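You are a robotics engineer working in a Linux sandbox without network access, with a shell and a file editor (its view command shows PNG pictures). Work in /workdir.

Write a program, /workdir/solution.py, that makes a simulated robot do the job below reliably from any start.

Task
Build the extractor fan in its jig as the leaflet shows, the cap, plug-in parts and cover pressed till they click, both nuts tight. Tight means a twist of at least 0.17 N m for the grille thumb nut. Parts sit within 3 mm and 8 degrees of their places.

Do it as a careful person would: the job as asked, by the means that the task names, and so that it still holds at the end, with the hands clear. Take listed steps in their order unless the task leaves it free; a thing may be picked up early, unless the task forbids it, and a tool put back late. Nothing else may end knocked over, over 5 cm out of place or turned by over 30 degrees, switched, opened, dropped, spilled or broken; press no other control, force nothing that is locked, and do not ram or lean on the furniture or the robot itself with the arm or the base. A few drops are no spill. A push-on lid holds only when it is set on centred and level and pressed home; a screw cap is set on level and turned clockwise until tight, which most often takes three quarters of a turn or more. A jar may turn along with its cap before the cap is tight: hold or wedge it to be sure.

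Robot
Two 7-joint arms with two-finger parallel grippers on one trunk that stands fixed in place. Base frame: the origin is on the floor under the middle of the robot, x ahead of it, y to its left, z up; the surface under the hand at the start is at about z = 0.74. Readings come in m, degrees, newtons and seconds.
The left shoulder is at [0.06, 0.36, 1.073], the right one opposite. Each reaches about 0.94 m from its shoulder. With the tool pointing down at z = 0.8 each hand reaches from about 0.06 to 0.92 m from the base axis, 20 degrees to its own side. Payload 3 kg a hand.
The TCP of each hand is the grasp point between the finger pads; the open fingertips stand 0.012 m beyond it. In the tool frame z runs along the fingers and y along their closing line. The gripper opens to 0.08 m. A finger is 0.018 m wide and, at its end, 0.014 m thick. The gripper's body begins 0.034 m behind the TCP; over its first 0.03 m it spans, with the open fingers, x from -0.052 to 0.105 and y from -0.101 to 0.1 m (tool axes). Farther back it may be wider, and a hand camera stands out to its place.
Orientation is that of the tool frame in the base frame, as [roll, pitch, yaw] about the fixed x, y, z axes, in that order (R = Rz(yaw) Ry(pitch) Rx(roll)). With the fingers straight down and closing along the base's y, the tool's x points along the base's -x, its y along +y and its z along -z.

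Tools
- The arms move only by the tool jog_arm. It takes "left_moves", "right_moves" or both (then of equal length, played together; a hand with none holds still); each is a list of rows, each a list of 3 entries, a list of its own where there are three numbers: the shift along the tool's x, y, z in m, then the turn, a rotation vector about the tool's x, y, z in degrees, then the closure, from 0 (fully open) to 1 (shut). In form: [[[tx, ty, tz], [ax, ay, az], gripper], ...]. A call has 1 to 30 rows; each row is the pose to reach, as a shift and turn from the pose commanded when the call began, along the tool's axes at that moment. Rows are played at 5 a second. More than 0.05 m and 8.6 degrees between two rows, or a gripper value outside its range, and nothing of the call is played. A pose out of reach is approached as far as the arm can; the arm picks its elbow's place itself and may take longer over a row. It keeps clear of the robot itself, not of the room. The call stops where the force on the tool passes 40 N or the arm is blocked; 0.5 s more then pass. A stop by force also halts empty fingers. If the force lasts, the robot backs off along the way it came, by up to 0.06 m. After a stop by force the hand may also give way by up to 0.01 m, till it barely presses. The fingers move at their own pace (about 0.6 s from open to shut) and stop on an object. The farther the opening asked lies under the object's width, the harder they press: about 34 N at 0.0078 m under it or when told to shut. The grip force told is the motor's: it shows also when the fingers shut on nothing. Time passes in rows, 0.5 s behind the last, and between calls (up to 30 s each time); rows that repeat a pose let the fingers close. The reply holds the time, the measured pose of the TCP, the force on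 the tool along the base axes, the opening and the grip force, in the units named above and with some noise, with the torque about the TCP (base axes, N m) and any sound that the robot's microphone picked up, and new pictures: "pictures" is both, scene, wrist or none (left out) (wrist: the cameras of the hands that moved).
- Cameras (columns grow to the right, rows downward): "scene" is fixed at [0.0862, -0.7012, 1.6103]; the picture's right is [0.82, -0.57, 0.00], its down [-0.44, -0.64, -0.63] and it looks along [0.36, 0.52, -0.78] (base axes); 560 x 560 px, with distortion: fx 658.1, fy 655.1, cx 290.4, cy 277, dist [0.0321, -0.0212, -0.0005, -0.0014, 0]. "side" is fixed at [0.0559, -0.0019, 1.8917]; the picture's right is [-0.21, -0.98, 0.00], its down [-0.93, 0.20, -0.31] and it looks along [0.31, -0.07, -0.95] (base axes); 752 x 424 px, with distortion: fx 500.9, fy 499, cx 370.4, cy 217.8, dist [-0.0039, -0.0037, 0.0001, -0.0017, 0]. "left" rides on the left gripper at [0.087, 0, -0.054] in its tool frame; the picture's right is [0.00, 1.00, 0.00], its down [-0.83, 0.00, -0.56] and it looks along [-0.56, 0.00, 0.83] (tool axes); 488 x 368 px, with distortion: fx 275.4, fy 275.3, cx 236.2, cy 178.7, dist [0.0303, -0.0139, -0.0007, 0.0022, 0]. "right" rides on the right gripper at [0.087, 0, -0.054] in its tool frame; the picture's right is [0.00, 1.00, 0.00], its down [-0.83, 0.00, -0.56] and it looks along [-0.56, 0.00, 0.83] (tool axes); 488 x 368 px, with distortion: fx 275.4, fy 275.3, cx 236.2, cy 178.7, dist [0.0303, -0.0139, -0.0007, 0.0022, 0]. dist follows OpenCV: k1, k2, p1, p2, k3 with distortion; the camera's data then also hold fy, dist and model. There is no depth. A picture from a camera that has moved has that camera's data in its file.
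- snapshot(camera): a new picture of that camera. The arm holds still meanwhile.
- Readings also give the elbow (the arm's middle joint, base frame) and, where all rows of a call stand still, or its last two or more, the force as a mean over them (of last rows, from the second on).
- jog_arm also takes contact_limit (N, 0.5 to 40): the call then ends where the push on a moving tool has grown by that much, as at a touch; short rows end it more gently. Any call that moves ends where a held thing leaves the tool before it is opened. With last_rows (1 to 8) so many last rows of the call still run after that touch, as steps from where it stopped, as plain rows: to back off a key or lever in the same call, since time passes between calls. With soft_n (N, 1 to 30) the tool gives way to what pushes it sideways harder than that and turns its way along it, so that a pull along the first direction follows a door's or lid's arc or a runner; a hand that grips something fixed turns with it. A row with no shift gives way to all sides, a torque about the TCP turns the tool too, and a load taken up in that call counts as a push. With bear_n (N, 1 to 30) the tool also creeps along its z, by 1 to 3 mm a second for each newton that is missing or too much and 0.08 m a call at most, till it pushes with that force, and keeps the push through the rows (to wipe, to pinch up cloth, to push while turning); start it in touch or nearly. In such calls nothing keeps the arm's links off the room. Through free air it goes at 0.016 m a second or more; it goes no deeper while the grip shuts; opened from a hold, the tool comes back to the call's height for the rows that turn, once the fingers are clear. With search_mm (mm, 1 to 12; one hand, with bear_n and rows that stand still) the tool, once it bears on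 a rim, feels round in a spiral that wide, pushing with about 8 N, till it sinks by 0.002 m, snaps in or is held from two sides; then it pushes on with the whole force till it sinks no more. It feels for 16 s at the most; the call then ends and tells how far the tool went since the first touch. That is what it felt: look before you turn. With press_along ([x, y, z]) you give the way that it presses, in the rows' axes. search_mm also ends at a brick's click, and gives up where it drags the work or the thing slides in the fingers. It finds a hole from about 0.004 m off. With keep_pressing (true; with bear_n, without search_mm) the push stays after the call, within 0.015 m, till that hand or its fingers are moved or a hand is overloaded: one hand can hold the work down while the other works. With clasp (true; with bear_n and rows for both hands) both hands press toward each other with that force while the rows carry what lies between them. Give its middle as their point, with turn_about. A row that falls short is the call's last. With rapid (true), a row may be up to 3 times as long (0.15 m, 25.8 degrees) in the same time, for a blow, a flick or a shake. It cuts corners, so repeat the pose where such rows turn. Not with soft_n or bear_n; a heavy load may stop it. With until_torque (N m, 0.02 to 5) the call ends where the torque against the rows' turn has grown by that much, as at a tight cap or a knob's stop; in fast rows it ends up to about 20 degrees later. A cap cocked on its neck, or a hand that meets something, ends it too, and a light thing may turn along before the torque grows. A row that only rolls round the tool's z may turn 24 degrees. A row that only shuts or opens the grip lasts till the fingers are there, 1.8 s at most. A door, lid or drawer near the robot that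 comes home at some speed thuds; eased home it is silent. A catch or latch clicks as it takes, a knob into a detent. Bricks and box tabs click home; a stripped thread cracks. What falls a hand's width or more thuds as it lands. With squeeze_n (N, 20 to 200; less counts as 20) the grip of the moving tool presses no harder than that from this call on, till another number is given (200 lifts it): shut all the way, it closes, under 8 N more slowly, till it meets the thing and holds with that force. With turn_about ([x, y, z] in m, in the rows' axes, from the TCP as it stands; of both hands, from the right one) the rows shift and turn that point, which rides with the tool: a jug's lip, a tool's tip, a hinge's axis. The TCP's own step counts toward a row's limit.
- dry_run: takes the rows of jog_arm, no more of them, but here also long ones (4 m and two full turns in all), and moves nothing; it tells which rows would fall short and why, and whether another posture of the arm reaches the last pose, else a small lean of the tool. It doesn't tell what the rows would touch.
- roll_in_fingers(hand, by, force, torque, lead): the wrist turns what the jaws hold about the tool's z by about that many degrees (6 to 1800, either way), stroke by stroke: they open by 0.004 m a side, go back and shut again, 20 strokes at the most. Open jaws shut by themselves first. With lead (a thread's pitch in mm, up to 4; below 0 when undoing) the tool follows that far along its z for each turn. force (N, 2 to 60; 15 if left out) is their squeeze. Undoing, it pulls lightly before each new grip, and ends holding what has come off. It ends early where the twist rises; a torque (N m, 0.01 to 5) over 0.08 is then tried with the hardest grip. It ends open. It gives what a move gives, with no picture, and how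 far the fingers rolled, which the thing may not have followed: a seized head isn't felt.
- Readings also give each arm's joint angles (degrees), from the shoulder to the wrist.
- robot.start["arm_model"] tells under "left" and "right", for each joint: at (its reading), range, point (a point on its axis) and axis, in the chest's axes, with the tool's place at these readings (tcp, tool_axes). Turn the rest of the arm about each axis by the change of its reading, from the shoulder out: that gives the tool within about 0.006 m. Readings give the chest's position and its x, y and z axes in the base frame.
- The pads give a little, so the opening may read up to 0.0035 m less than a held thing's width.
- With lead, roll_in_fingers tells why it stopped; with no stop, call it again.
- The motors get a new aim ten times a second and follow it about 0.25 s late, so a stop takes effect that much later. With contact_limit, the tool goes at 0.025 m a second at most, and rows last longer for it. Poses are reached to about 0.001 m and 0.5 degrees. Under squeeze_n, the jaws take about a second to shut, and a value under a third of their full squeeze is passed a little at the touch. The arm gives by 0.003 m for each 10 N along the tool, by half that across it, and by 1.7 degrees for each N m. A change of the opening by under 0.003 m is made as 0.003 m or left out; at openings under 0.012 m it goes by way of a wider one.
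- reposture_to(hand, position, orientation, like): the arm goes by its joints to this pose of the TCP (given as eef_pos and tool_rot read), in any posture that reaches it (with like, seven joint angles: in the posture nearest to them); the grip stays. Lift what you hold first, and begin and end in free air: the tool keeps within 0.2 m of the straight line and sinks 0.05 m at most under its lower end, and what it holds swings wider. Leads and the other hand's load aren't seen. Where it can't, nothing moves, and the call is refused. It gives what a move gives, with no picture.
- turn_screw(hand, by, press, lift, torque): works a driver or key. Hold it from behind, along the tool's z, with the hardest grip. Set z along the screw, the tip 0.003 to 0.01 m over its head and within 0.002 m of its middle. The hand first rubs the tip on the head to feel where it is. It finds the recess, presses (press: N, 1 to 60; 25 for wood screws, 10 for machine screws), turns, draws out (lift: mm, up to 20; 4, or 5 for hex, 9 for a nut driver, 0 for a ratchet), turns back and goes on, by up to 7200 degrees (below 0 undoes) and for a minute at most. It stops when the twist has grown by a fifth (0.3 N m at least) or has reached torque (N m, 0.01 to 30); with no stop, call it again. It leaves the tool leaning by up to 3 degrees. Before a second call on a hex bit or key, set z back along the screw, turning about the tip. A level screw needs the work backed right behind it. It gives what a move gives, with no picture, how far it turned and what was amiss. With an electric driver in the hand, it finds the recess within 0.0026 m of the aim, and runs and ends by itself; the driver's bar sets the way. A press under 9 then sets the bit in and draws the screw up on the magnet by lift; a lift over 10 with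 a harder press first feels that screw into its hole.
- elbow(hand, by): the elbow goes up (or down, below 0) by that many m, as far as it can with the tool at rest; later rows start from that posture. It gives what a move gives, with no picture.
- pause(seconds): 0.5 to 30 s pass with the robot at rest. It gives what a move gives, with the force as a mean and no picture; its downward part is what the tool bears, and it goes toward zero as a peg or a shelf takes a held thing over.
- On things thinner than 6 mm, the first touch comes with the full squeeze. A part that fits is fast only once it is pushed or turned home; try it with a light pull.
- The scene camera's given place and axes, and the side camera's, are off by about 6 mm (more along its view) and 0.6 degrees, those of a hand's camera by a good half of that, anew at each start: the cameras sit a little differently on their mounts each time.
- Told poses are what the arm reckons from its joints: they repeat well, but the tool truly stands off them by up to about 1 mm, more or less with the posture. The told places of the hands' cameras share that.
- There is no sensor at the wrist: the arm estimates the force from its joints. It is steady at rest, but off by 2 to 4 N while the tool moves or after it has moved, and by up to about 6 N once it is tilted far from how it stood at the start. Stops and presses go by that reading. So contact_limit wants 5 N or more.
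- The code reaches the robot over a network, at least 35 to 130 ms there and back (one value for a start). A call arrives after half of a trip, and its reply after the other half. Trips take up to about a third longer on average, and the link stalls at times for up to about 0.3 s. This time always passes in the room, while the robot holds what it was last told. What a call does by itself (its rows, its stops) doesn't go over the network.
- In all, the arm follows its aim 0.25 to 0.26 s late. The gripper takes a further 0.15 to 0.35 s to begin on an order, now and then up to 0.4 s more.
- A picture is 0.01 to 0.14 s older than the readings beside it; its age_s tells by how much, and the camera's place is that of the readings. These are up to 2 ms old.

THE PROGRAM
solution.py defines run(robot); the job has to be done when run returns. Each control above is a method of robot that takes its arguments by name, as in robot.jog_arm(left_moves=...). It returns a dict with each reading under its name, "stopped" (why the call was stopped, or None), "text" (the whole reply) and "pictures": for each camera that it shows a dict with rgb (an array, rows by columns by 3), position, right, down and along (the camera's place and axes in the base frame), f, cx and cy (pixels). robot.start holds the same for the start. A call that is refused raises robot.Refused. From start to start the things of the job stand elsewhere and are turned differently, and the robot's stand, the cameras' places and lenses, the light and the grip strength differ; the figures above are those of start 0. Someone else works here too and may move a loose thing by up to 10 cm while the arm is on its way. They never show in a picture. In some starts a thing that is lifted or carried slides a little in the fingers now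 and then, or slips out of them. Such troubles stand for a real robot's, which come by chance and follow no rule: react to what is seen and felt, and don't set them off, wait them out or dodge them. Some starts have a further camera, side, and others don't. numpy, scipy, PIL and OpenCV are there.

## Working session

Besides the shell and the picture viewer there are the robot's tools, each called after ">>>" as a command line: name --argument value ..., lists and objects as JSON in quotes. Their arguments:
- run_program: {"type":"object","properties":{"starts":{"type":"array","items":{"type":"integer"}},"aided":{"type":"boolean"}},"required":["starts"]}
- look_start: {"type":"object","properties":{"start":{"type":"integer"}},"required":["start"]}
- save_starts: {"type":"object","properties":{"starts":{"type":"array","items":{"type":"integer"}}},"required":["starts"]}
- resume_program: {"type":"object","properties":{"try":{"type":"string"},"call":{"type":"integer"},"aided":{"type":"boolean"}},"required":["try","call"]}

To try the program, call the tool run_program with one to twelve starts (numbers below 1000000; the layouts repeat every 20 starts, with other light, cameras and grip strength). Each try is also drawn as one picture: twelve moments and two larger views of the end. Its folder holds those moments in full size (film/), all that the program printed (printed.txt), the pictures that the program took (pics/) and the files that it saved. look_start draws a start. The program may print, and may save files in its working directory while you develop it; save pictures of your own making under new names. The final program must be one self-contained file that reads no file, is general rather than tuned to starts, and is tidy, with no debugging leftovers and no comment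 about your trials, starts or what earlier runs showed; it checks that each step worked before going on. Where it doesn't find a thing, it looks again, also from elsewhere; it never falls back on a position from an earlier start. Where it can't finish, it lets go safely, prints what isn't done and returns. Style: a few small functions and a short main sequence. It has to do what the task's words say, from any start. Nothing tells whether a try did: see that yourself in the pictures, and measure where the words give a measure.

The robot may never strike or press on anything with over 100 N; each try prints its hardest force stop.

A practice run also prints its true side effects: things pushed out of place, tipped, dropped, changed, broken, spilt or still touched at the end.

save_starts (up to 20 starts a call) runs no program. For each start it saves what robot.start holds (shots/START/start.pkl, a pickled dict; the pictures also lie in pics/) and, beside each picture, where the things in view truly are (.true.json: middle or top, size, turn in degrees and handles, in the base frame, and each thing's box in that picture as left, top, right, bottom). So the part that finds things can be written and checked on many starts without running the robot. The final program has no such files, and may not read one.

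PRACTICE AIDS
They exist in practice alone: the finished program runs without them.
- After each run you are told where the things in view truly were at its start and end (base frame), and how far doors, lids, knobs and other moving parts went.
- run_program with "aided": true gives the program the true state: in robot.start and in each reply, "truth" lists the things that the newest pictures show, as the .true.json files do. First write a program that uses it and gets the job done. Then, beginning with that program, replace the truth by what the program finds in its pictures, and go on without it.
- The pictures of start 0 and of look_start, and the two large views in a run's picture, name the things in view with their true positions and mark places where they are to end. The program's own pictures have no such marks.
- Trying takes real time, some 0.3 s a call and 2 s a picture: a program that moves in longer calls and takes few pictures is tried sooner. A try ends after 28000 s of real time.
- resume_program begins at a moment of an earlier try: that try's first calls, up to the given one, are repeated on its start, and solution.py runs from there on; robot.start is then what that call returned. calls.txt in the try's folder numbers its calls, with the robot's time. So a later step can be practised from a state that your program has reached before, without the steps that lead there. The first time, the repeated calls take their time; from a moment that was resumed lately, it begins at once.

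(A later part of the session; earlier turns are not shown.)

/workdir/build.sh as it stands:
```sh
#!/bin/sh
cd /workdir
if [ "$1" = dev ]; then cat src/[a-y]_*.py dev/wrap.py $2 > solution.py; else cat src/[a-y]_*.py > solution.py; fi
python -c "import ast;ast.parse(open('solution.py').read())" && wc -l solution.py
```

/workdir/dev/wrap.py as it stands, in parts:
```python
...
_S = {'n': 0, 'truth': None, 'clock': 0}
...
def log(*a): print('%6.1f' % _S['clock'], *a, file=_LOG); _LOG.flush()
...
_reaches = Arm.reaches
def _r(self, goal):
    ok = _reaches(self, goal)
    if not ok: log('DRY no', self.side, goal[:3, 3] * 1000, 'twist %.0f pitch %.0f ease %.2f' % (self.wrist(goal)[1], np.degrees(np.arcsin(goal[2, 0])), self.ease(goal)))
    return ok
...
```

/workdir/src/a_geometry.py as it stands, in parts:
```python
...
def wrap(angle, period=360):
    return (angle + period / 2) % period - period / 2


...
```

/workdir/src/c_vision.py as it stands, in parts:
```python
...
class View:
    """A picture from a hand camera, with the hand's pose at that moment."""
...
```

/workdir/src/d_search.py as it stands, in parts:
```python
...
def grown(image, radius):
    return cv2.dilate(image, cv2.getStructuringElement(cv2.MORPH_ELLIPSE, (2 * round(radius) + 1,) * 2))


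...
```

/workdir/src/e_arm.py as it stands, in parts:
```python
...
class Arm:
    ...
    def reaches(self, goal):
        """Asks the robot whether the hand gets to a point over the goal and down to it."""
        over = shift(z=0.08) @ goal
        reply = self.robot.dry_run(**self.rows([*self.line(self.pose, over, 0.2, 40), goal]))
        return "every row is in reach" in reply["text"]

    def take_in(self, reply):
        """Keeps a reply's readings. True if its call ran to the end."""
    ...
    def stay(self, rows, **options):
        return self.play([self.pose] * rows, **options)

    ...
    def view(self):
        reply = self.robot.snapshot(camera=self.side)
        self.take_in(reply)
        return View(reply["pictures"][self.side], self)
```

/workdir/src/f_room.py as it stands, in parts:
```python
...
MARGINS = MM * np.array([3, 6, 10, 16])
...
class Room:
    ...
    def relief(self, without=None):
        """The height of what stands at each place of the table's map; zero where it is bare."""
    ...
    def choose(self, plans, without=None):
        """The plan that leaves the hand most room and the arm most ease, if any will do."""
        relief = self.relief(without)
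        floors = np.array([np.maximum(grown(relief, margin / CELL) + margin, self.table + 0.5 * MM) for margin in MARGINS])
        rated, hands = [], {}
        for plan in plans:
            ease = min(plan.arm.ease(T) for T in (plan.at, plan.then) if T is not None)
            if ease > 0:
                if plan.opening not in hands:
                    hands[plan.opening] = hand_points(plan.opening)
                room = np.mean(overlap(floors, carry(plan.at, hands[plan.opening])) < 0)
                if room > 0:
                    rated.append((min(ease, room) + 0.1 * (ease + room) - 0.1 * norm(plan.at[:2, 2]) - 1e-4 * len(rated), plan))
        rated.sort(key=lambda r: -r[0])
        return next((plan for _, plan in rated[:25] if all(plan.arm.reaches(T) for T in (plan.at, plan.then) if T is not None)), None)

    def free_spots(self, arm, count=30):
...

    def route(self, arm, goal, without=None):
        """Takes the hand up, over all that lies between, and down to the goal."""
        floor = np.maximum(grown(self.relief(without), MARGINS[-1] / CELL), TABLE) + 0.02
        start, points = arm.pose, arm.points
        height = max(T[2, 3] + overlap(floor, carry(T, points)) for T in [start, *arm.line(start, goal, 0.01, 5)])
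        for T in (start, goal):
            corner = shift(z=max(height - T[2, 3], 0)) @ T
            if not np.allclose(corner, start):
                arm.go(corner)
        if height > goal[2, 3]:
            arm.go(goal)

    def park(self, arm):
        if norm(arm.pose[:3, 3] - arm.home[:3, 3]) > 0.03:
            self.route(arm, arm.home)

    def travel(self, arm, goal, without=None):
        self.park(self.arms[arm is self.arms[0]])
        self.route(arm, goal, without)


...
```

>>> run_program --starts '[20]' --aided true

```text
start 20: the program crashed; ended at 5 s after 3 calls; force stops 0; side effects: none; picture: runs/018_start20/film.png
truly, at the start (base frame, m): fan motor middle [0.355, 0.134, 0.775], turned 116.0 degrees; fan impeller middle [0.375, 0.336, 0.753], turned -141.0 degrees; capacitor middle [0.632, -0.143, 0.753], turned -119.0 degrees; grille spacer middle [0.303, -0.117, 0.755], turned -3.0 degrees; grille spacer middle [0.57, -0.196, 0.755], turned 55.0 degrees; fan grille middle [0.556, 0.337, 0.749], turned -54.0 degrees; shaft cap middle [0.341, 0.199, 0.747], turned 57.0 degrees; timer module middle [0.652, -0.037, 0.748], turned 90.0 degrees; damp sensor middle [0.37, -0.089, 0.748], turned -136.0 degrees; terminal block middle [0.437, -0.427, 0.747], turned 168.0 degrees; wiring cover middle [0.609, -0.407, 0.756], turned 69.0 degrees; grille thumb nut middle [0.482, -0.241, 0.747], turned -77.0 degrees; grille thumb nut middle [0.339, -0.185, 0.747], turned 18.0 degrees; fan housing middle [0.495, -0.05, 0.807], turned -90.0 degrees; extractor fan leaflet middle [0.799, -0.172, 0.873], turned -90.0 degrees
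truly, at the end (base frame, m): fan motor middle [0.355, 0.134, 0.775], turned 116.0 degrees; fan impeller middle [0.375, 0.336, 0.753], turned -141.0 degrees; capacitor middle [0.632, -0.143, 0.753], turned -119.0 degrees; grille spacer middle [0.303, -0.117, 0.755], turned -3.0 degrees; grille spacer middle [0.57, -0.196, 0.755], turned 55.0 degrees; fan grille middle [0.556, 0.337, 0.749], turned -54.0 degrees; shaft cap middle [0.341, 0.199, 0.747], turned 57.0 degrees; timer module middle [0.652, -0.037, 0.748], turned 90.0 degrees; damp sensor middle [0.37, -0.089, 0.748], turned -136.0 degrees; terminal block middle [0.437, -0.427, 0.747], turned 168.0 degrees; wiring cover middle [0.609, -0.407, 0.756], turned 69.0 degrees; grille thumb nut middle [0.482, -0.241, 0.747], turned -77.0 degrees; grille thumb nut middle [0.339, -0.185, 0.747], turned 18.0 degrees; fan housing middle [0.495, -0.05, 0.807], turned -90.0 degrees; extractor fan leaflet middle [0.799, -0.172, 0.873], turned -90.0 degrees
Traceback (most recent call last):
  File "solution.py", line 1130, in run
    try: _run(robot)
         ~~~~^^^^^^^
  File "solution.py", line 1031, in run
    persist(room, first_survey)
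    ~~~~~~~^^^^^^^^^^^^^^^^^^^^
  File "solution.py", line 1020, in persist
    return step(room, *arguments)
  File "solution.py", line 751, in first_survey
    views = [view for arm in room.arms for view in look_over(room, arm)]
                                                   ~~~~~~~~~^^^^^^^^^^^
  File "solution.py", line 702, in look_over
    views.append(arm.view())
                 ~~~~~~~~^^
  File "solution.py", line 1066, in _v
    v = _view(self); _S['n'] += 1; room = _S['room']
  File "solution.py", line 594, in view
    self.take_in(reply)
    ~~~~~~~~~~~~^^^^^^^
  File "solution.py", line 1059, in _ti
    _S['clock'] = reply['clock']; s = self.side
                  ~~~~~^^^^^^^^^
KeyError: 'clock'
```

```bash
cd /workdir && python - <<'E'
s=open('src/e_arm.py').read()
s=s.replace('''        reply = self.robot.snapshot(camera=self.side)
        self.take_in(reply)
        return View(reply["pictures"][self.side], self)''','''        self.stay(1, pictures="wrist")
        return View(self.reply["pictures"][self.side], self)''')
open('src/e_arm.py','w').write(s)
E
./build.sh dev; wc -l src/*
```

```text
1131 solution.py
   90 src/a_geometry.py
  119 src/b_models.py
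  157 src/c_vision.py
  132 src/d_search.py
   96 src/e_arm.py
   97 src/f_room.py
   92 src/g_looking.py
  130 src/h_handling.py
  123 src/i_fitting.py
 1036 total
```

>>> run_program --starts '[20]' --aided true

```text
start 20: the program crashed; ended at 66 s after 47 calls; force stops 0; side effects: none; picture: runs/019_start20/film.png
truly, at the start (base frame, m): fan motor middle [0.355, 0.134, 0.775], turned 116.0 degrees; fan impeller middle [0.375, 0.336, 0.753], turned -141.0 degrees; capacitor middle [0.632, -0.143, 0.753], turned -119.0 degrees; grille spacer middle [0.303, -0.117, 0.755], turned -3.0 degrees; grille spacer middle [0.57, -0.196, 0.755], turned 55.0 degrees; fan grille middle [0.556, 0.337, 0.749], turned -54.0 degrees; shaft cap middle [0.341, 0.199, 0.747], turned 57.0 degrees; timer module middle [0.652, -0.037, 0.748], turned 90.0 degrees; damp sensor middle [0.37, -0.089, 0.748], turned -136.0 degrees; terminal block middle [0.437, -0.427, 0.747], turned 168.0 degrees; wiring cover middle [0.609, -0.407, 0.756], turned 69.0 degrees; grille thumb nut middle [0.482, -0.241, 0.747], turned -77.0 degrees; grille thumb nut middle [0.339, -0.185, 0.747], turned 18.0 degrees; fan housing middle [0.495, -0.05, 0.807], turned -90.0 degrees; extractor fan leaflet middle [0.799, -0.172, 0.873], turned -90.0 degrees
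truly, at the end (base frame, m): fan motor middle [0.355, 0.134, 0.775], turned 116.0 degrees; fan impeller middle [0.375, 0.336, 0.753], turned -141.0 degrees; capacitor middle [0.632, -0.143, 0.753], turned -119.0 degrees; grille spacer middle [0.303, -0.117, 0.755], turned -3.0 degrees; grille spacer middle [0.57, -0.196, 0.755], turned 55.0 degrees; fan grille middle [0.556, 0.337, 0.749], turned -54.0 degrees; shaft cap middle [0.341, 0.199, 0.747], turned 57.0 degrees; timer module middle [0.652, -0.037, 0.748], turned 90.0 degrees; damp sensor middle [0.37, -0.089, 0.748], turned -136.0 degrees; terminal block middle [0.437, -0.427, 0.747], turned 168.0 degrees; wiring cover middle [0.609, -0.407, 0.756], turned 69.0 degrees; grille thumb nut middle [0.482, -0.241, 0.747], turned -77.0 degrees; grille thumb nut middle [0.339, -0.185, 0.747], turned 18.0 degrees; fan housing middle [0.495, -0.05, 0.807], turned -90.0 degrees; extractor fan leaflet middle [0.799, -0.172, 0.873], turned -90.0 degrees
Traceback (most recent call last):
  File "solution.py", line 1129, in run
    try: _run(robot)
         ~~~~^^^^^^^
  File "solution.py", line 1030, in run
    persist(room, first_survey)
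    ~~~~~~~^^^^^^^^^^^^^^^^^^^^
  File "solution.py", line 1019, in persist
    return step(room, *arguments)
  File "solution.py", line 756, in first_survey
    calibrate(room, arm, look_round_housing(room, arm))
    ~~~~~~~~~^^^^^^^^^^^^^^^^^^^^^^^^^^^^^^^^^^^^^^^^^^
  File "solution.py", line 1104, in calibrate
    try: _cal(room, arm, views)
         ~~~~^^^^^^^^^^^^^^^^^^
  File "solution.py", line 718, in calibrate
    x, hits = fit_outlines(lambda x: [seen_from(view, [(nudged(room.housing, x), HOUSING)], x[6:]) for view in views],
              ~~~~~~~~~~~~^^^^^^^^^^^^^^^^^^^^^^^^^^^^^^^^^^^^^^^^^^^^^^^^^^^^^^^^^^^^^^^^^^^^^^^^^^^^^^^^^^^^^^^^^^^^
  File "solution.py", line 1086, in fit_outlines
    x, hits = _fo(scenes, spread, *a); _S['fit'] = (x * np.tile([1e3, 1e3, 1e3, 1, 1, 1], len(x) // 6), np.round(hits, 2)); return x, hits
              ~~~^^^^^^^^^^^^^^^^^^^^
  File "solution.py", line 351, in fit_outlines
    strength, miss = np.concatenate([f[2] for f in found]), misses(x)
                     ~~~~~~~~~~~~~~^^^^^^^^^^^^^^^^^^^^^^^
ValueError: need at least one array to concatenate
```

```bash
cd /workdir && tail -42 runs/019_start20/log.txt | head -22 | cut -c1-220; grep -n "dry" runs/019_start20/calls.txt | head -3 | cut -c1-400; grep -rn "in reach" runs/*/printed.txt runs/*/log.txt | head -3 | cut -c1-300
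```

```text
  65.1 CAL left 6 (array([-0.46,  0.87,  0.1 ,  0.  ,  0.  , -0.22, -0.1 , -1.42,  1.17, -0.25, -0.01,  0.24]), array([0.92, 0.  ])) [494.06 -50.64 813.01]
  65.1 DRY no right [461.61 -44.92 942.48] twist 87 pitch 30 ease 1.00
  65.1 PLAN look_round_housing 1 None 
  65.1 DRY no right [511.74 -68.32 925.01] twist 57 pitch -0 ease 1.00
  65.1 PLAN look_round_housing 1 None 
  65.1 DRY no right [ 494.06 -103.77  914.72] twist 14 pitch -15 ease 1.00
  65.1 PLAN look_round_housing 1 None 
  65.1 DRY no right [476.38 -68.32 925.01] twist -35 pitch -0 ease 1.00
  65.1 PLAN look_round_housing 1 None 
  65.1 DRY no right [469.06 -50.64 925.01] twist -82 pitch -0 ease 1.00
  65.1 PLAN look_round_housing 1 None 
  65.1 DRY no right [477.99 -31.49 925.01] twist -133 pitch -0 ease 0.62
  65.1 PLAN look_round_housing 1 None 
  65.1 CAL right 0 (array([-0.46,  0.87,  0.1 ,  0.  ,  0.  , -0.22, -0.1 , -1.42,  1.17, -0.25, -0.01,  0.24]), array([0.92, 0.  ])) [494.06 -50.64 813.01]
  65.1 CRASH Traceback (most recent call last):
  File "solution.py", line 1129, in run
    try: _run(robot)
         ~~~~^^^^^^^
  File "solution.py", line 1030, in run
    persist(room, first_survey)
    ~~~~~~~^^^^^^^^^^^^^^^^^^^^
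  File "solution.py", line 1019, in persist
24:24 45.7 s dry_run
27:27 50.2 s dry_run
30:30 53.5 s dry_run
runs/015_start21/log.txt:22:{'stopped': None, 'text': 'every row is in reach', 'every row is in reach': '', 'pictures': {}}
runs/015_start24/log.txt:24:{'stopped': None, 'text': 'every row is in reach', 'every row is in reach': '', 'pictures': {}}
```

```bash
cd /workdir && python - <<'E'
s=open('src/f_room.py').read()
s=s.replace('''        rated.sort(key=lambda r: -r[0])
        return next((plan for _, plan in rated[:25] if all(plan.arm.reaches(T) for T in (plan.at, plan.then) if T is not None)), None)
''','''        for _, plan in sorted(rated, key=lambda r: -r[0])[:25]:
            self.make_way(plan.arm)
            if all(plan.arm.reaches(T) for T in (plan.at, plan.then) if T is not None):
                return plan
        return None
''')
s=s.replace('''    def travel(self, arm, goal, without=None):
        self.park(self.arms[arm is self.arms[0]])
        self.route(arm, goal, without)
''','''    def make_way(self, arm):
        self.park(self.arms[arm is self.arms[0]])

    def travel(self, arm, goal):
        self.make_way(arm)
        self.route(arm, goal)
''')
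s=s.replace('def route(self, arm, goal, without=None):','def route(self, arm, goal):').replace('grown(self.relief(without), MARGINS[-1]','grown(self.relief(), MARGINS[-1]')
open('src/f_room.py','w').write(s)
s=open('dev/wrap.py').read()
s=s.replace('''    ok = _reaches(self, goal)
    if not ok: log('DRY no',''','''    dr = self.robot.dry_run
    def spy(**k):
        r = dr(**k); _S['dry'] = r['text'][:400].replace('\\n', ' | '); return r
    self.robot.dry_run = spy
    try: ok = _reaches(self, goal)
    finally: self.robot.dry_run = dr
    if not ok: log('DRY no', _S['dry'],''')
open('dev/wrap.py','w').write(s)
E
./build.sh dev
```

```text
1142 solution.py
```

>>> run_program --starts '[20]' --aided true

```text
start 20: the program ran to its end; ended at 1122 s after 636 calls; force stops 5, the hardest at 50 N; side effects: fn wheel is still touched; picture: runs/020_start20/film.png
truly, at the start (base frame, m): fan motor middle [0.355, 0.134, 0.775], turned 116.0 degrees; fan impeller middle [0.375, 0.336, 0.753], turned -141.0 degrees; capacitor middle [0.632, -0.143, 0.753], turned -119.0 degrees; grille spacer middle [0.303, -0.117, 0.755], turned -3.0 degrees; grille spacer middle [0.57, -0.196, 0.755], turned 55.0 degrees; fan grille middle [0.556, 0.337, 0.749], turned -54.0 degrees; shaft cap middle [0.341, 0.199, 0.747], turned 57.0 degrees; timer module middle [0.652, -0.037, 0.748], turned 90.0 degrees; damp sensor middle [0.37, -0.089, 0.748], turned -136.0 degrees; terminal block middle [0.437, -0.427, 0.747], turned 168.0 degrees; wiring cover middle [0.609, -0.407, 0.756], turned 69.0 degrees; grille thumb nut middle [0.482, -0.241, 0.747], turned -77.0 degrees; grille thumb nut middle [0.339, -0.185, 0.747], turned 18.0 degrees; fan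 housing middle [0.495, -0.05, 0.807], turned -90.0 degrees; extractor fan leaflet middle [0.799, -0.172, 0.873], turned -90.0 degrees
truly, at the end (base frame, m): fan motor middle [0.354, 0.55, 1.087], turned 116.0 degrees; fan impeller middle [0.352, 0.549, 1.1], turned -135.0 degrees; capacitor middle [0.632, -0.143, 0.753], turned -119.0 degrees; grille spacer middle [0.303, -0.117, 0.755], turned -3.0 degrees; grille spacer middle [0.57, -0.196, 0.755], turned 55.0 degrees; fan grille middle [0.556, 0.337, 0.749], turned -54.0 degrees; shaft cap middle [0.496, -0.024, 0.769], turned 55.0 degrees; timer module middle [0.317, 0.245, 0.752], turned 144.0 degrees; damp sensor middle [0.479, -0.119, 0.825], turned 90.0 degrees; terminal block middle [0.437, -0.427, 0.747], turned 168.0 degrees; wiring cover middle [0.609, -0.407, 0.756], turned 69.0 degrees; grille thumb nut middle [0.482, -0.241, 0.747], turned -77.0 degrees; grille thumb nut middle [0.339, -0.185, 0.747], turned 18.0 degrees
Trying again: the motor slipped out of the fingers.
Trying again: the damp sensor is not where it was.
Trying again: the damp sensor is not where it was.
Trying again: the left hand was stopped: stopped in row 2 (left hand): the force on the tool passed its limit at 42 N (the readings are from after the stop); the commanded pose is now the measured one.
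Trying again: the damp sensor is not where it was.
Trying again: the timer module would not go in.
Trying again: the timer module is not where it was.
Trying again: the timer module is not where it was.
Trying again: the timer module is not where it was.
Trying again: the timer module is not where it was.
Trying again: the timer module is not where it was.
Stopped: the timer module is not where it was. Not fitted: timer module, terminal block, capacitor, wiring cover, spacer, spacer, grille, thumb nut, thumb nut.
```

```bash
cd /workdir; grep -v "   \. " runs/020_start20/log.txt | cut -c1-260 | head -120
```

```text
  45.9 CAL right 5 (array([-0.47, -0.66, -0.07,  0.  ,  0.  , -0.02, -1.83,  2.49, -3.64,  0.11,  0.09, -0.06]), array([0.88, 0.  ])) [494.53 -49.66 812.93]
  45.9 CAL left 5 (array([-0.35, -1.78, -0.02,  0.  ,  0.  ,  0.04, -1.22, -1.43, -4.38, -0.14, -0.21,  0.01]), array([0.9, 0. ])) [494.18 -51.44 812.91]
  45.9 PLAN look_round_housing 1 left [461.73 -57.17 942.38] twist -79 pitch 30 ease 1.00 
  50.3 PLAN look_round_housing 1 left [511.86 -33.77 924.91] twist -49 pitch -0 ease 1.00 
  53.5 PLAN look_round_housing 1 left [494.18   1.69 914.63] twist -5 pitch -15 ease 1.00 
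  56.6 PLAN look_round_housing 1 left [476.5  -33.77 924.91] twist 43 pitch -0 ease 1.00 
  59.6 PLAN look_round_housing 1 left [469.18 -51.44 924.91] twist 90 pitch -0 ease 1.00 
  62.2 PLAN look_round_housing 1 left [478.11 -70.6  924.91] twist 141 pitch -0 ease 0.40 
  65.1 CAL left 6 (array([ 0.02,  0.97, -0.  ,  0.  ,  0.  , -0.44,  0.61, -1.85,  1.13, -0.32, -0.16,  0.44]), array([0.91, 0.  ])) [494.2  -50.48 812.91]
  69.1 PLAN look_round_housing 1 right [461.75 -44.75 942.38] twist 87 pitch 30 ease 1.00 
  76.3 PLAN look_round_housing 1 right [511.88 -68.15 924.91] twist 57 pitch -0 ease 1.00 
  79.5 PLAN look_round_housing 1 right [ 494.2  -103.61  914.62] twist 14 pitch -15 ease 1.00 
  82.5 PLAN look_round_housing 1 right [476.52 -68.15 924.91] twist -35 pitch -0 ease 1.00 
  85.6 PLAN look_round_housing 1 right [469.2  -50.48 924.91] twist -82 pitch -0 ease 1.00 
  88.3 PLAN look_round_housing 1 right [478.13 -31.32 924.91] twist -133 pitch -0 ease 0.62 
  91.1 CAL right 6 (array([ 0.31,  0.69,  0.49,  0.  ,  0.  ,  0.33, -0.49, -0.56, -0.58, -0.12,  0.04,  0.07]), array([0.9, 0. ])) [494.51 -49.78 813.4 ]
  91.1 STOCK 13 clutter [[0.91, -0.21]] [('grille', 0.554, 0.336, 1), ('wiring cover', 0.609, -0.407, 1), ('impeller', 0.374, 0.337, 1), ('motor', 0.354, 0.134, 1), ('terminal block', 0.437, -0.427, 0), ('timer module', 0.651, -0.037, 0), ('damp sensor', 0.369
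  91.1 PART motor
  91.1 PLAN fetch 96 right [353.95 134.29 799.4 ] twist -95 pitch -0 ease 1.00 then ease 1.00 twist -83
 102.0 SIGHT v023 motor like 0.74 hit 0.73 fit [-0.98  0.02  0.  ] moved [0.35 0.07] err [-0.7  0.4 -1.1] yaw 116.0 tilt 0
 112.4 SETBACK Setback the motor slipped out of the fingers
 154.3 STOCK 13 clutter [[0.91, -0.13]] [('grille', 0.555, 0.336, 1), ('wiring cover', 0.609, -0.407, 1), ('impeller', 0.375, 0.336, 1), ('motor', 0.357, 0.151, 1), ('terminal block', 0.437, -0.427, 0), ('timer module', 0.651, -0.036, 0), ('damp sensor', 0.37,
 154.3 PART motor
 167.1 PLAN fetch 96 right [356.99 151.04 799.4 ] twist -95 pitch -0 ease 1.00 then ease 1.00 twist -83
 173.5 SIGHT v034 motor like 0.72 hit 0.73 fit [-1.38 -0.27  0.  ] moved [ 0.39 -0.38] err [-0.6 -0.3 -1.1] yaw 116.0 tilt 0
 190.5 HAND v035 motor housing [-0.    0.35  0.07  0.  ] held [ 0.18  0.18  0.03 -0.08  0.37  0.  ] hits [0.79 0.62] err [-1.1  0.1 -1. ] yaw 106.0 tilt 0
 209.7 HOME motor clicked False
 209.7 PART impeller
 213.9 PLAN fetch 96 left [374.55 336.44 767.9 ] twist 61 pitch -0 ease 0.78 then ease 1.00 twist 86
 218.2 SIGHT v036 impeller like 0.69 hit 0.85 fit [3.13 0.04 0.  ] moved [ 1.05 -0.8 ] err [ 0.6 -0.4 -3. ] yaw -141.0 tilt 0
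 238.1 HAND v037 impeller housing [-0.01 -0.63 -0.42 -0.54] held [ 0.1  -0.32 -0.74  0.06 -2.17  0.  ] hits [0.89 0.94] err [ 1.8 -0.2 -1.4] yaw -152.0 tilt 0
 260.1 HOME impeller clicked False
 260.1 PART shaft cap
 264.7 PLAN fetch 96 right [341.01 198.11 755.4 ] twist -106 pitch -0 ease 1.00 then ease 1.00 twist -83
 270.0 SIGHT v038 shaft cap like 0.93 hit 1.0 fit [-0.36 -0.07  0.  ] moved [-0.74  0.9 ] err [-0.7  0.   0.4] yaw 57.0 tilt 0
 287.0 HAND v039 shaft cap housing [0.73 1.03 0.38 0.43] held [-0.13 -0.01 -0.36  0.    0.21  0.  ] hits [0.83 0.73] err [-1.   0.8  0.6] yaw 54.0 tilt 0
 311.0 HOME shaft cap clicked False
 311.0 PART damp sensor
 311.0 PLAN fetch 2 None 
 311.0 PLAN fetch 2 right [362.85 -94.94 756.93] twist -43 pitch -30 ease 1.00 
 317.5 SIGHT v040 damp sensor like 0.38 hit 1.0 fit [0.87 0.65 0.21] moved [0. 0.] err [-0.5  0.3  0.3] yaw -136.0 tilt 90
 317.5 SETBACK Setback the damp sensor is not where it was
 361.8 STOCK 10 clutter [[0.92, -0.16]] [('grille', 0.556, 0.337, 1), ('wiring cover', 0.609, -0.407, 1), ('terminal block', 0.436, -0.427, 0), ('timer module', 0.652, -0.036, 0), ('damp sensor', 0.37, -0.089, 0), ('thumb nut', 0.339, -0.185, 1), ('thumb nut',
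 361.8 PART damp sensor
 361.8 PLAN fetch 2 None 
 373.6 DRY no right hand would fall short: row 2, 3, 4 (row 2: the arm would meet the robot's body; short by 0.105 m and 10.0 degrees; another posture of the arm reaches the last pose) right [362.92 -94.69 756.93] twist -44 pitch -30 ease 1.00
 373.6 PLAN fetch 2 left [362.92 -94.69 756.93] twist 144 pitch -30 ease 0.32 
 381.0 SIGHT v051 damp sensor like -1.11 hit 0.36 fit [-0.58 -2.48  4.35] moved [0. 0.] err [ 7.6 26.5  0.3] yaw -133.0 tilt 90
 381.0 SETBACK Setback the damp sensor is not where it was
 425.3 STOCK 9 clutter [[0.56, 0.33], [0.92, -0.17]] [('wiring cover', 0.61, -0.407, 1), ('terminal block', 0.437, -0.427, 0), ('timer module', 0.651, -0.036, 0), ('damp sensor', 0.361, -0.114, 0), ('thumb nut', 0.482, -0.241, 1), ('thumb nut', 0.339, -0.184, 
 425.3 PART damp sensor
 425.3 PLAN fetch 2 None 
 425.3 PLAN fetch 2 None 
 436.4 DRY no right hand would fall short: row 3 (row 3: the arm can't take that pose from this posture; short by 0.018 m and 2.0 degrees; another posture of the arm reaches the last pose) right [ 359.56 -115.35  757.69] twist -38 pitch -15 ease 1.00
 436.4 PLAN fetch 40 left [ 358.39 -116.57  756.99] twist -31 pitch 30 ease 1.00 
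 443.9 SETBACK Setback the left hand was stopped: stopped in row 2 (left hand): the force on the tool passed its limit at 42 N (the readings are from after the stop); the commanded pose is now the measured one
 491.0 STOCK 9 clutter [[0.56, 0.33], [0.91, -0.16]] [('wiring cover', 0.609, -0.407, 1), ('timer module', 0.652, -0.036, 0), ('terminal block', 0.436, -0.427, 0), ('damp sensor', 0.361, -0.114, 0), ('thumb nut', 0.338, -0.185, 1), ('thumb nut', 0.482, -0.241,
 491.0 PART damp sensor
 491.0 PLAN fetch 2 None 
 491.0 PLAN fetch 2 None 
 491.0 PLAN fetch 40 left [ 358.4  -116.38  756.99] twist -29 pitch 30 ease 1.00 
 501.3 SIGHT v072 damp sensor like -0.77 hit 0.3 fit [-1.49  2.32  4.2 ] moved [0. 0.] err [6.7 7.2 0.3] yaw -138.0 tilt 90
 501.3 SETBACK Setback the damp sensor is not where it was
 550.8 STOCK 9 clutter [[0.56, 0.33], [0.91, -0.17]] [('wiring cover', 0.609, -0.407, 1), ('terminal block', 0.436, -0.427, 0), ('timer module', 0.652, -0.036, 0), ('damp sensor', 0.353, -0.12, 0), ('thumb nut', 0.339, -0.184, 1), ('thumb nut', 0.482, -0.241, 
 550.8 PART damp sensor
 550.8 PLAN fetch 2 None 
 550.8 PLAN fetch 2 None 
 562.0 DRY no right hand would fall short: row 3 (row 3: the arm can't take that pose from this posture; short by 0.019 m and 2.0 degrees; another posture of the arm reaches the last pose) right [ 352.11 -121.52  757.69] twist -41 pitch -15 ease 0.97
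 562.0 PLAN fetch 40 right [ 353.42 -120.28  757.93] twist -41 pitch -0 ease 1.00 
 568.2 SIGHT v083 damp sensor like 0.75 hit 0.98 fit [-0.08 -0.24  0.5 ] moved [ 0.93 -0.56] err [0.4 0.2 0.3] yaw -138.0 tilt 90
 577.2 PLAN set_down 360 right [384.06 204.   757.3 ] twist -105 pitch -0 ease 1.00 
 587.0 PLAN fetch 2 right [393.34 204.29 756.93] twist 75 pitch -30 ease 1.00 
 596.0 SIGHT v084 damp sensor like 0.43 hit 0.84 fit [-0.65 -0.21  0.59] moved [-1.55 -0.52] err [-0.3  0.8  0.3] yaw 179.0 tilt 90
 596.0 LETTER v084 damp sensor up 0 0.135
 605.0 PLAN set_down 360 right [376.89 208.1  764.76] twist 44 pitch 52 ease 1.00 
 615.4 PLAN fetch 16 right [382.4  204.87 764.44] twist -45 pitch -0 ease 1.00 then ease 1.00 twist -75
 620.5 SIGHT v085 damp sensor like 0.80 hit 1.0 fit [-0.17 -0.13 -0.46] moved [0.83 0.18] err [-0.8  1.1  0.3] yaw 150.0 tilt 0
 620.5 LETTER v085 damp sensor up 1 0.125
 637.8 HAND v086 damp sensor housing [ 1.64 -0.29 -0.1   0.1 ] held [-0.23 -0.08  1.35  0.01 -1.69  0.15] hits [0.75 0.83] err [ 0.7 -0.2  0.1] yaw 90.0 tilt 0
 653.2 HOME damp sensor clicked True
 653.2 PART timer module
 653.2 PLAN fetch 2 None 
 653.2 PLAN fetch 2 None 
 653.2 PLAN fetch 2 None 
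 653.2 PLAN fetch 2 None 
 653.2 PLAN fetch 40 right [653.38 -36.18 757.6 ] twist -75 pitch 15 ease 0.97 
 658.2 SIGHT v087 timer module like 0.79 hit 0.95 fit [-0.14  0.21 -0.47] moved [0.04 0.09] err [-0.4  1.   0.3] yaw 90.0 tilt 90
 667.4 PLAN set_down 360 right [385.7  204.   757.34] twist -105 pitch 15 ease 1.00 
 677.3 PLAN fetch 2 right [392.78 204.59 756.84] twist 75 pitch -30 ease 1.00 
 685.1 SIGHT v088 timer module like 0.67 hit 0.71 fit [-0.35  0.37 -1.02] moved [-1.38 -0.22] err [-0.7  0.4  0.2] yaw 90.0 tilt 90
 685.1 LETTER v088 timer module up -0 0.182
 694.0 PLAN set_down 360 right [377.38 207.82 763.25] twist 44 pitch 52 ease 1.00 
 704.7 PLAN fetch 8 right [382.23 204.7  764.34] twist 45 pitch -0 ease 1.00 then ease 1.00 twist -77
 709.1 SIGHT v089 timer module like 0.72 hit 0.55 fit [ 4.33 -1.96  0.35] moved [ 4.91 -2.24] err [ 4.1 -1.5  0.2] yaw 60.0 tilt 0
 709.1 LETTER v089 timer module up 1 0.089
 728.7 HAND v090 timer module housing [ 1.02  0.01 -0.26 -0.06] held [-0.03  0.12 -0.62 -0.04 -0.13  1.47] hits [0.81 0.44] err [-5.   0.3  1.4] yaw -91.0 tilt 0
 742.0 HAND v091 timer module housing [ 0.07  0.14 -0.03  0.01] held [ 0.03  0.04 -0.6   0.    0.22 -0.68] hits [0.81 0.45] err [-4.6  0.7 -2.4] yaw -89.0 tilt 2
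 773.0 HAND v092 timer module housing [-0.07 -0.64 -0.17  0.17] held [-0.13 -0.02 -2.91  0.02 -0.64 -0.57] hits [0.8  0.47] err [-3.2  0.1 -2.7] yaw -89.0 tilt 0
 798.5 SETBACK Setback the timer module would not go in
 798.5 PLAN set_down 360 right [384.44 203.85 760.5 ] twist -105 pitch 0 ease 1.00 
 851.9 STOCK 8 clutter [[0.56, 0.33], [0.91, -0.17]] [('wiring cover', 0.609, -0.407, 1), ('terminal block', 0.436, -0.427, 0), ('timer module', 0.386, 0.204, 0), ('thumb nut', 0.339, -0.185, 1), ('thumb nut', 0.482, -0.241, 1), ('capacitor', 0.63, -0.143, 1),
 851.9 PART timer module
 851.9 PLAN fetch 2 left [386.86 213.12 756.77] twist -24 pitch -30 ease 1.00 
 861.1 SIGHT v103 timer module like -0.83 hit 0.09 fit [-1.19  0.83  0.18] moved [0. 0.] err [14.3 -9.  -0.2] yaw -123.0 tilt 0
 861.1 SETBACK Setback the timer module is not where it was
 909.2 STOCK 9 clutter [[0.92, -0.16]] [('grille', 0.556, 0.337, 1), ('wiring cover', 0.608, -0.407, 1), ('terminal block', 0.437, -0.427, 0), ('timer module', 0.363, 0.224, 0), ('thumb nut', 0.338, -0.185, 1), ('thumb nut', 0.482, -0.241, 1), ('capacitor', 0.
 909.2 PART timer module
 909.2 PLAN fetch 2 left [368.09 231.9  756.77] twist -55 pitch -30 ease 1.00 
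 918.3 SIGHT v114 timer module like -0.81 hit 0.29 fit [-0.19  1.67  4.2 ] moved [0. 0.] err [ 46.2 -20.8  -0.2] yaw 144.0 tilt 0
 918.3 SETBACK Setback the timer module is not where it was
 964.4 STOCK 9 clutter [[0.91, -0.17]] [('grille', 0.556, 0.337, 1), ('wiring cover', 0.609, -0.407, 1), ('terminal block', 0.437, -0.427, 0), ('timer module', 0.316, 0.246, 0), ('thumb nut', 0.482, -0.241, 1), ('thumb nut', 0.339, -0.185, 1), ('capacitor', 0.
 964.4 PART timer module
 975.8 PLAN fetch 2 right [323.6  240.65 756.77] twist 34 pitch -30 ease 1.00 
 983.2 SIGHT v125 timer module like 0.28 hit 0.91 fit [ 0.03 -0.42  0.79] moved [0. 0.] err [-0.8  0.9 -0.2] yaw 144.0 tilt 0
 983.2 SETBACK Setback the timer module is not where it was
1028.9 STOCK 9 clutter [[0.91, -0.17]] [('grille', 0.556, 0.337, 1), ('wiring cover', 0.609, -0.407, 1), ('terminal block', 0.436, -0.427, 0), ('timer module', 0.317, 0.246, 0), ('thumb nut', 0.338, -0.185, 1), ('thumb nut', 0.482, -0.241, 1), ('capacitor', 0.
1028.9 PART timer module
1040.9 PLAN fetch 2 right [324.14 240.58 756.77] twist 34 pitch -30 ease 1.00 
1050.0 SIGHT v136 timer module like 0.25 hit 0.8 fit [-0.01 -0.23 -0.43] moved [0. 0.] err [-0.3  0.8 -0.2] yaw 144.0 tilt 0
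1050.0 SETBACK Setback the timer module is not where it was
```

View /workdir/runs/020_start20/film.png

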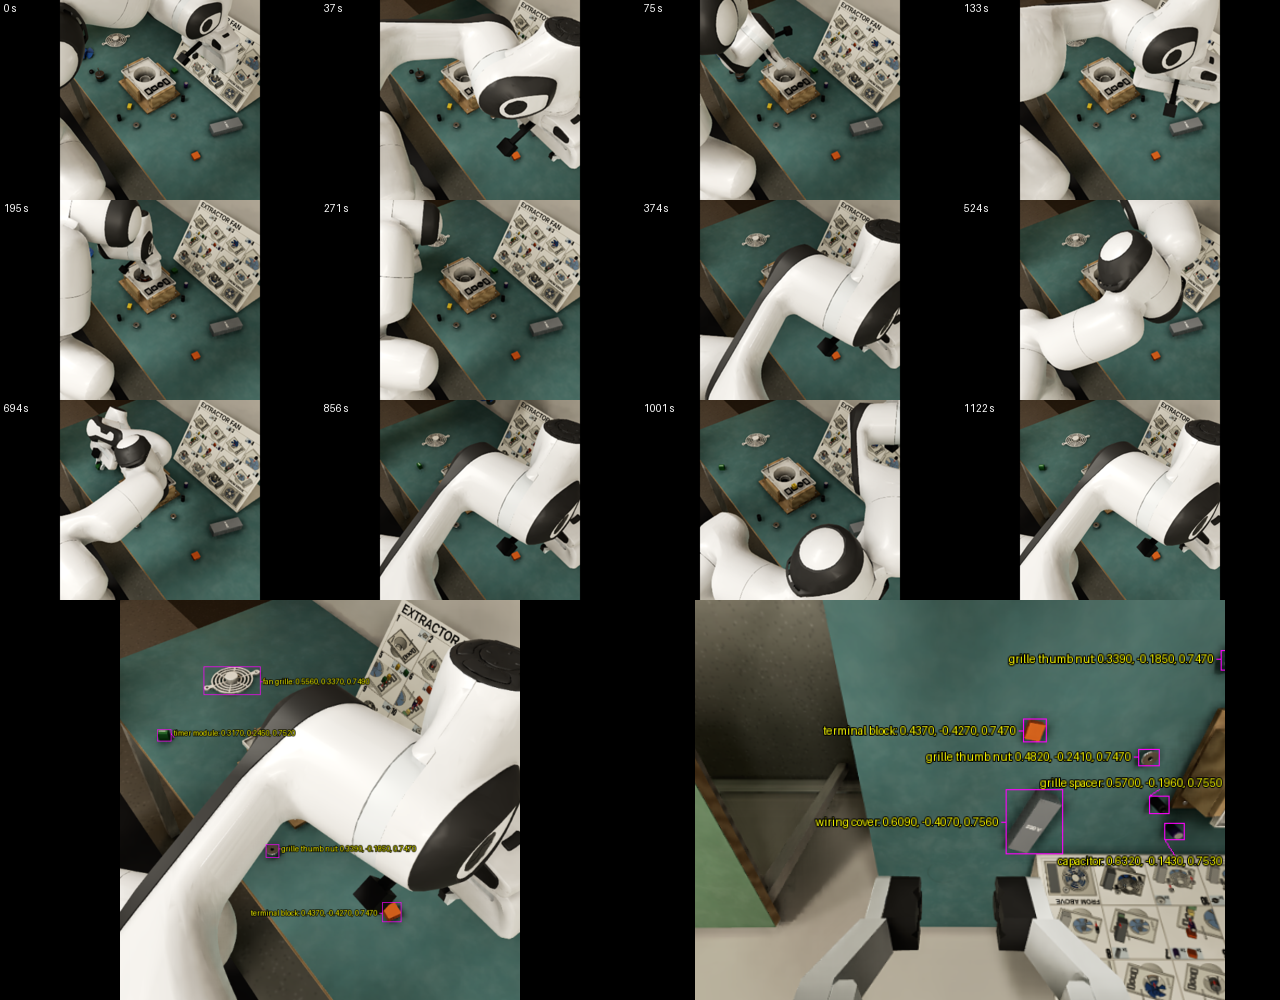

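```bash
cd /workdir && awk '$1>100 && $1<113 || $1>188 && $1<213 || $1>236 && $1<262' runs/020_start20/log.txt | cut -c1-250; echo; awk '$1>372 && $1<383 || $1>436 && $1<445' runs/020_start20/log.txt | cut -c1-200
```

```text
 100.5    . r go<route<approach            [353.2 134.  852.3] [180.0, 0.3, -170.7] w16.0 F [0.0, -4.5, -0.7] 
 101.2    . r go<route<approach            [354.7 134.4 844.2] [179.9, 0.2, -170.9] w16.0 F [-1.1, -3.5, -2.0] 
 102.0    . r stay<view<sight              [354.5 134.4 844.2] [179.9, 0.2, -170.9] w16.0 F [-1.3, -3.0, -2.4] 
 102.0 SIGHT v023 motor like 0.74 hit 0.73 fit [-0.98  0.02  0.  ] moved [0.35 0.07] err [-0.7  0.4 -1.1] yaw 116.0 tilt 0
 103.0    . r go<take<fetch                [354.2 134.  824.3] [-179.8, -0.1, -171.4] w16.0 F [-0.8, -1.7, -0.8] 
 104.0    . r go<take<fetch                [353.9 134.4 824.6] [179.9, -0.5, -170.9] w16.0 F [-1.2, 0.3, -2.1] 
 105.0    . r go<take<fetch                [354.1 134.7 824.4] [179.9, 0.2, -170.9] w16.0 F [0.3, -1.9, -1.9] 
 106.7    . r feel<take<fetch              [354.6 135.2 799.6] [179.9, 0.3, -170.8] w16.0 F [-1.0, -1.8, -1.1] 
 107.7    . r go<take<fetch                [354.6 133.9 799.7] [-179.8, -0.1, -171.4] w16.0 F [0.4, -1.4, -2.6] 
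 108.7    . r go<take<fetch                [354.6 133.9 799.6] [-179.8, -0.1, -170.8] w16.0 F [0.7, -2.1, -2.5] 
 109.6    . r go<take<fetch                [353.6 134.3 799.8] [179.5, -0.1, -170.9] w16.0 F [0.7, -2.6, -1.6] 
 111.0    . r stay<set_fingers<take        [353.8 134.4 798.5] [179.5, -0.1, -170.9] w6.0 F [0.2, -1.9, -0.8] 
 112.4    . r go<route<set_in              [353.2 134.7 927.2] [179.5, -0.1, -170.8] w0.0 F [-0.2, -1.1, -2.6] stopped in row 4 (right hand): the held thing left the tool; the commanded pose is now the measured one
 112.4 SETBACK Setback the motor slipped out of the fingers
 188.8    . r go<set_in                    [494.1 -25.2 851.4] [-180.0, 0.1, 179.7] w6.0 F [0.3, -2.6, -3.2] 
 189.7    . r go<set_in                    [494.1 -25.2 851.7] [179.6, -0.3, 179.7] w6.0 F [0.8, -2.5, -3.0] 
 190.5    . r stay<view<measure_in_hand    [494.2 -25.3 851.7] [179.7, -0.3, 179.7] w6.0 F [0.8, -2.6, -3.0] 
 190.5 HAND v035 motor housing [-0.    0.35  0.07  0.  ] held [ 0.18  0.18  0.03 -0.08  0.37  0.  ] hits [0.79 0.62] err [-1.1  0.1 -1. ] yaw 106.0 tilt 0
 191.5    . r go<set_in                    [494.8 -23.9 845. ] [-180.0, 0.1, 179.7] w6.0 F [-1.8, -2.6, -3.8] 
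 192.5    . r go<set_in                    [494.9 -25.3 844.7] [-179.7, 0.5, 179.2] w6.0 F [-2.2, -2.7, -4.4] 
 193.5    . r go<set_in                    [494.3 -24.6 844.6] [179.8, 0.8, 179.7] w6.0 F [-2.1, -3.7, -4.4] 
 195.5    . r feel<set_in                  [494.1 -24.6 829.2] [179.6, 0.3, 179.7] w6.0 F [1.1, -2.0, -1.7] stopped in row 7 (right hand): the force on the tool changed by as much as was asked; the commanded pose now lies on the row's line, as far al
 197.6    . r stay<bear<set_in             [495.1 -24.2 821.2] [179.7, 0.5, 179.8] w6.0 F [-5.5, -4.3, 12.3] 
 199.8    . r stay<bear<set_in             [495.2 -24.1 821.2] [179.8, 0.6, 179.8] w6.0 F [-5.2, -4.3, 12.0] 
 202.2    . r stay<set_fingers<let_go      [495.1 -24.2 821.2] [179.8, 0.6, 179.8] w13.9 F [-1.8, -2.1, -0.1] 
 203.4    . r go<press_home<press_home     [494.  -24.5 849.8] [-179.7, -0.3, 179.8] w13.9 F [-0.4, -3.4, -0.9] 
 205.1    . r stay<set_fingers<press_home  [494.  -24.6 849.8] [-179.7, -0.3, 179.8] w0.0 F [-0.4, -3.3, -0.9] 
 206.8    . r feel<press_home<press_home   [494.6 -24.1 843.8] [179.9, 0.0, 179.8] w0.0 F [0.0, -2.1, -2.8] stopped in row 4 (right hand): the force on the tool changed by as much as was asked; the commanded pose now lies on the row's line, as far al
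 208.9    . r stay<bear<press_home         [494.9 -23.9 843.7] [179.8, 0.2, 179.9] w0.0 F [-2.5, -4.0, 10.9] 
 209.7    . r go<press_home<press_home     [494.1 -25.1 852. ] [-179.9, -0.1, 179.8] w0.0 F [-1.2, -2.5, -4.4] 
 209.7 HOME motor clicked False
 209.7 PART impeller
 210.5    . r go<route<park                [494.1 -24.6 864.5] [-179.8, -0.2, 179.8] w0.0 F [-1.4, -3.1, -2.6] 
 236.3    . l go<set_in                    [494.9 -23.9 874. ] [-179.8, -0.2, 180.0] w29.1 F [0.1, 2.2, 0.7] 
 237.3    . l go<set_in                    [494.3 -24.8 874.7] [-179.4, -0.5, 180.0] w29.1 F [0.3, 0.9, 1.4] 
 238.1    . l stay<view<measure_in_hand    [494.3 -24.7 874.7] [-179.4, -0.5, 180.0] w29.1 F [0.3, 0.9, 1.5] 
 238.1 HAND v037 impeller housing [-0.01 -0.63 -0.42 -0.54] held [ 0.1  -0.32 -0.74  0.06 -2.17  0.  ] hits [0.89 0.94] err [ 1.8 -0.2 -1.4] yaw -152.0 tilt 0
 239.3    . l go<set_in                    [494.7 -24.5 865.9] [-179.5, -2.3, 179.5] w29.1 F [0.0, 0.4, 1.1] 
 240.2    . l go<set_in                    [494.8 -24.2 865.8] [180.0, -2.4, 179.2] w29.1 F [0.4, -1.2, 0.2] 
 241.2    . l go<set_in                    [494.9 -25.3 865.4] [180.0, -2.4, 179.2] w29.1 F [1.3, 0.6, 0.8] 
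 242.6    . l feel<set_in                  [495.1 -25.8 859.7] [180.0, -2.4, 179.2] w29.1 F [0.2, -0.5, 1.8] stopped in row 4 (left hand): the force on the tool changed by as much as was asked; the commanded pose now lies on the row's line, as far al
 244.8    . l stay<bear<set_in             [495.6 -25.2 839.1] [-179.4, -2.4, 179.3] w28.9 F [-1.8, 3.2, 19.1] 
 246.9    . l stay<bear<set_in             [495.8 -25.6 822.8] [-179.5, -2.2, 179.3] w28.7 F [0.6, 6.4, 28.7] 
 249.1    . l stay<bear<set_in             [495.9 -25.7 822.7] [-179.5, -2.2, 179.3] w28.7 F [0.0, 6.5, 29.4] 
 250.9    . l stay<set_fingers<let_go      [495.8 -25.7 822.8] [-179.5, -2.3, 179.3] w36.7 F [1.0, -0.7, 0.3] 
 252.1    . l go<press_home<press_home     [491.2 -25.1 831.5] [179.9, -0.1, 179.3] w36.7 F [0.5, 0.7, -0.1] 
 253.6    . l stay<set_fingers<press_home  [491.1 -25.3 831.5] [180.0, -0.1, 179.3] w28.2 F [0.4, 0.3, 0.1] 
 254.8    . l feel<press_home<press_home   [492.5 -25.5 831.7] [-179.9, 0.0, 179.2] w28.2 F [-0.5, 0.7, 2.5] stopped in row 2 (left hand): the force on the tool changed by as much as was asked; the commanded pose now lies on the row's line, as far al
 256.9    . l stay<bear<press_home         [493.3 -25.7 828.6] [-179.9, 0.3, 179.3] w28.2 F [-6.9, 6.8, 30.4] 
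 259.1    . l stay<bear<press_home         [493.3 -25.7 828.6] [-179.9, 0.3, 179.3] w28.2 F [-6.5, 6.4, 28.6] 
 260.1    . l go<press_home<press_home     [493.9 -24.7 834.3] [179.4, -0.6, 179.3] w28.2 F [0.5, 0.0, -1.5] 
 260.1 HOME impeller clicked False
 260.1 PART shaft cap
 261.1    . l go<route<park                [493.6 -23.8 896.4] [179.5, -0.5, 179.3] w28.1 F [-0.8, 0.1, -1.3] 

 372.1    . l go<route<park                [ 421.   458.9 1110.9] [179.8, -4.0, 144.6] w28.1 F [0.6, -1.0, -2.1] 
 373.6    . l go<route<park                [ 350.7  549.8 1119. ] [-179.3, 0.0, -180.0] w28.1 F [0.1, -0.3, -1.9] 
 373.6 DRY no right hand would fall short: row 2, 3, 4 (row 2: the arm would meet the robot's body; short by 0.105 m and 10.0 degrees; another posture of the arm reaches the last pose) right [362.92 -
 373.6 PLAN fetch 2 left [362.92 -94.69 756.93] twist 144 pitch -30 ease 0.32 
 379.4    . l go<route<approach            [360.  -90.6 811. ] [179.4, 30.2, -138.1] w27.0 F [-5.2, 0.4, -1.3] 
 380.2    . l go<route<approach            [360.2 -95.7 807.3] [179.3, 30.3, -137.5] w27.0 F [-13.3, 4.8, 12.2] 
 381.0    . l stay<view<sight              [360.2 -95.8 807.2] [179.4, 30.3, -137.5] w27.0 F [-12.9, 4.1, 11.5] 
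 381.0 SIGHT v051 damp sensor like -1.11 hit 0.36 fit [-0.58 -2.48  4.35] moved [0. 0.] err [ 7.6 26.5  0.3] yaw -133.0 tilt 90
 381.0 SETBACK Setback the damp sensor is not where it was
 381.8    . l go<route<park                [360.2 -95.5 808.1] [179.4, 29.6, -137.9] w27.0 F [-11.3, 0.5, -5.0] 
 436.4    . l go<route<park                [ 349.7  550.7 1119.7] [-179.7, 0.0, 179.6] w27.0 F [-0.3, 0.3, -1.5] 
 436.4 DRY no right hand would fall short: row 3 (row 3: the arm can't take that pose from this posture; short by 0.018 m and 2.0 degrees; another posture of the arm reaches the last pose) right [ 359
 436.4 PLAN fetch 40 left [ 358.39 -116.57  756.99] twist -31 pitch 30 ease 1.00 
 442.1    . l go<route<approach            [360.4 -83.2 869.6] [-179.9, -28.7, 52.7] w26.9 F [-2.1, 1.5, -1.5] 
 442.9    . l go<route<approach            [ 358.5 -117.1  858.5] [-179.7, -29.9, 46.6] w26.9 F [-1.4, 1.8, -1.8] 
 443.9    . l go<route<approach            [ 358.7 -116.5  827. ] [-180.0, -30.5, 46.3] w26.9 F [0.0, 0.6, -0.2] stopped in row 2 (left hand): the force on the tool passed its limit at 42 N (the readi
 443.9 SETBACK Setback the left hand was stopped: stopped in row 2 (left hand): the force on the tool passed its limit at 42 N (the readings are from after the stop); the commanded pose is now the mea
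```

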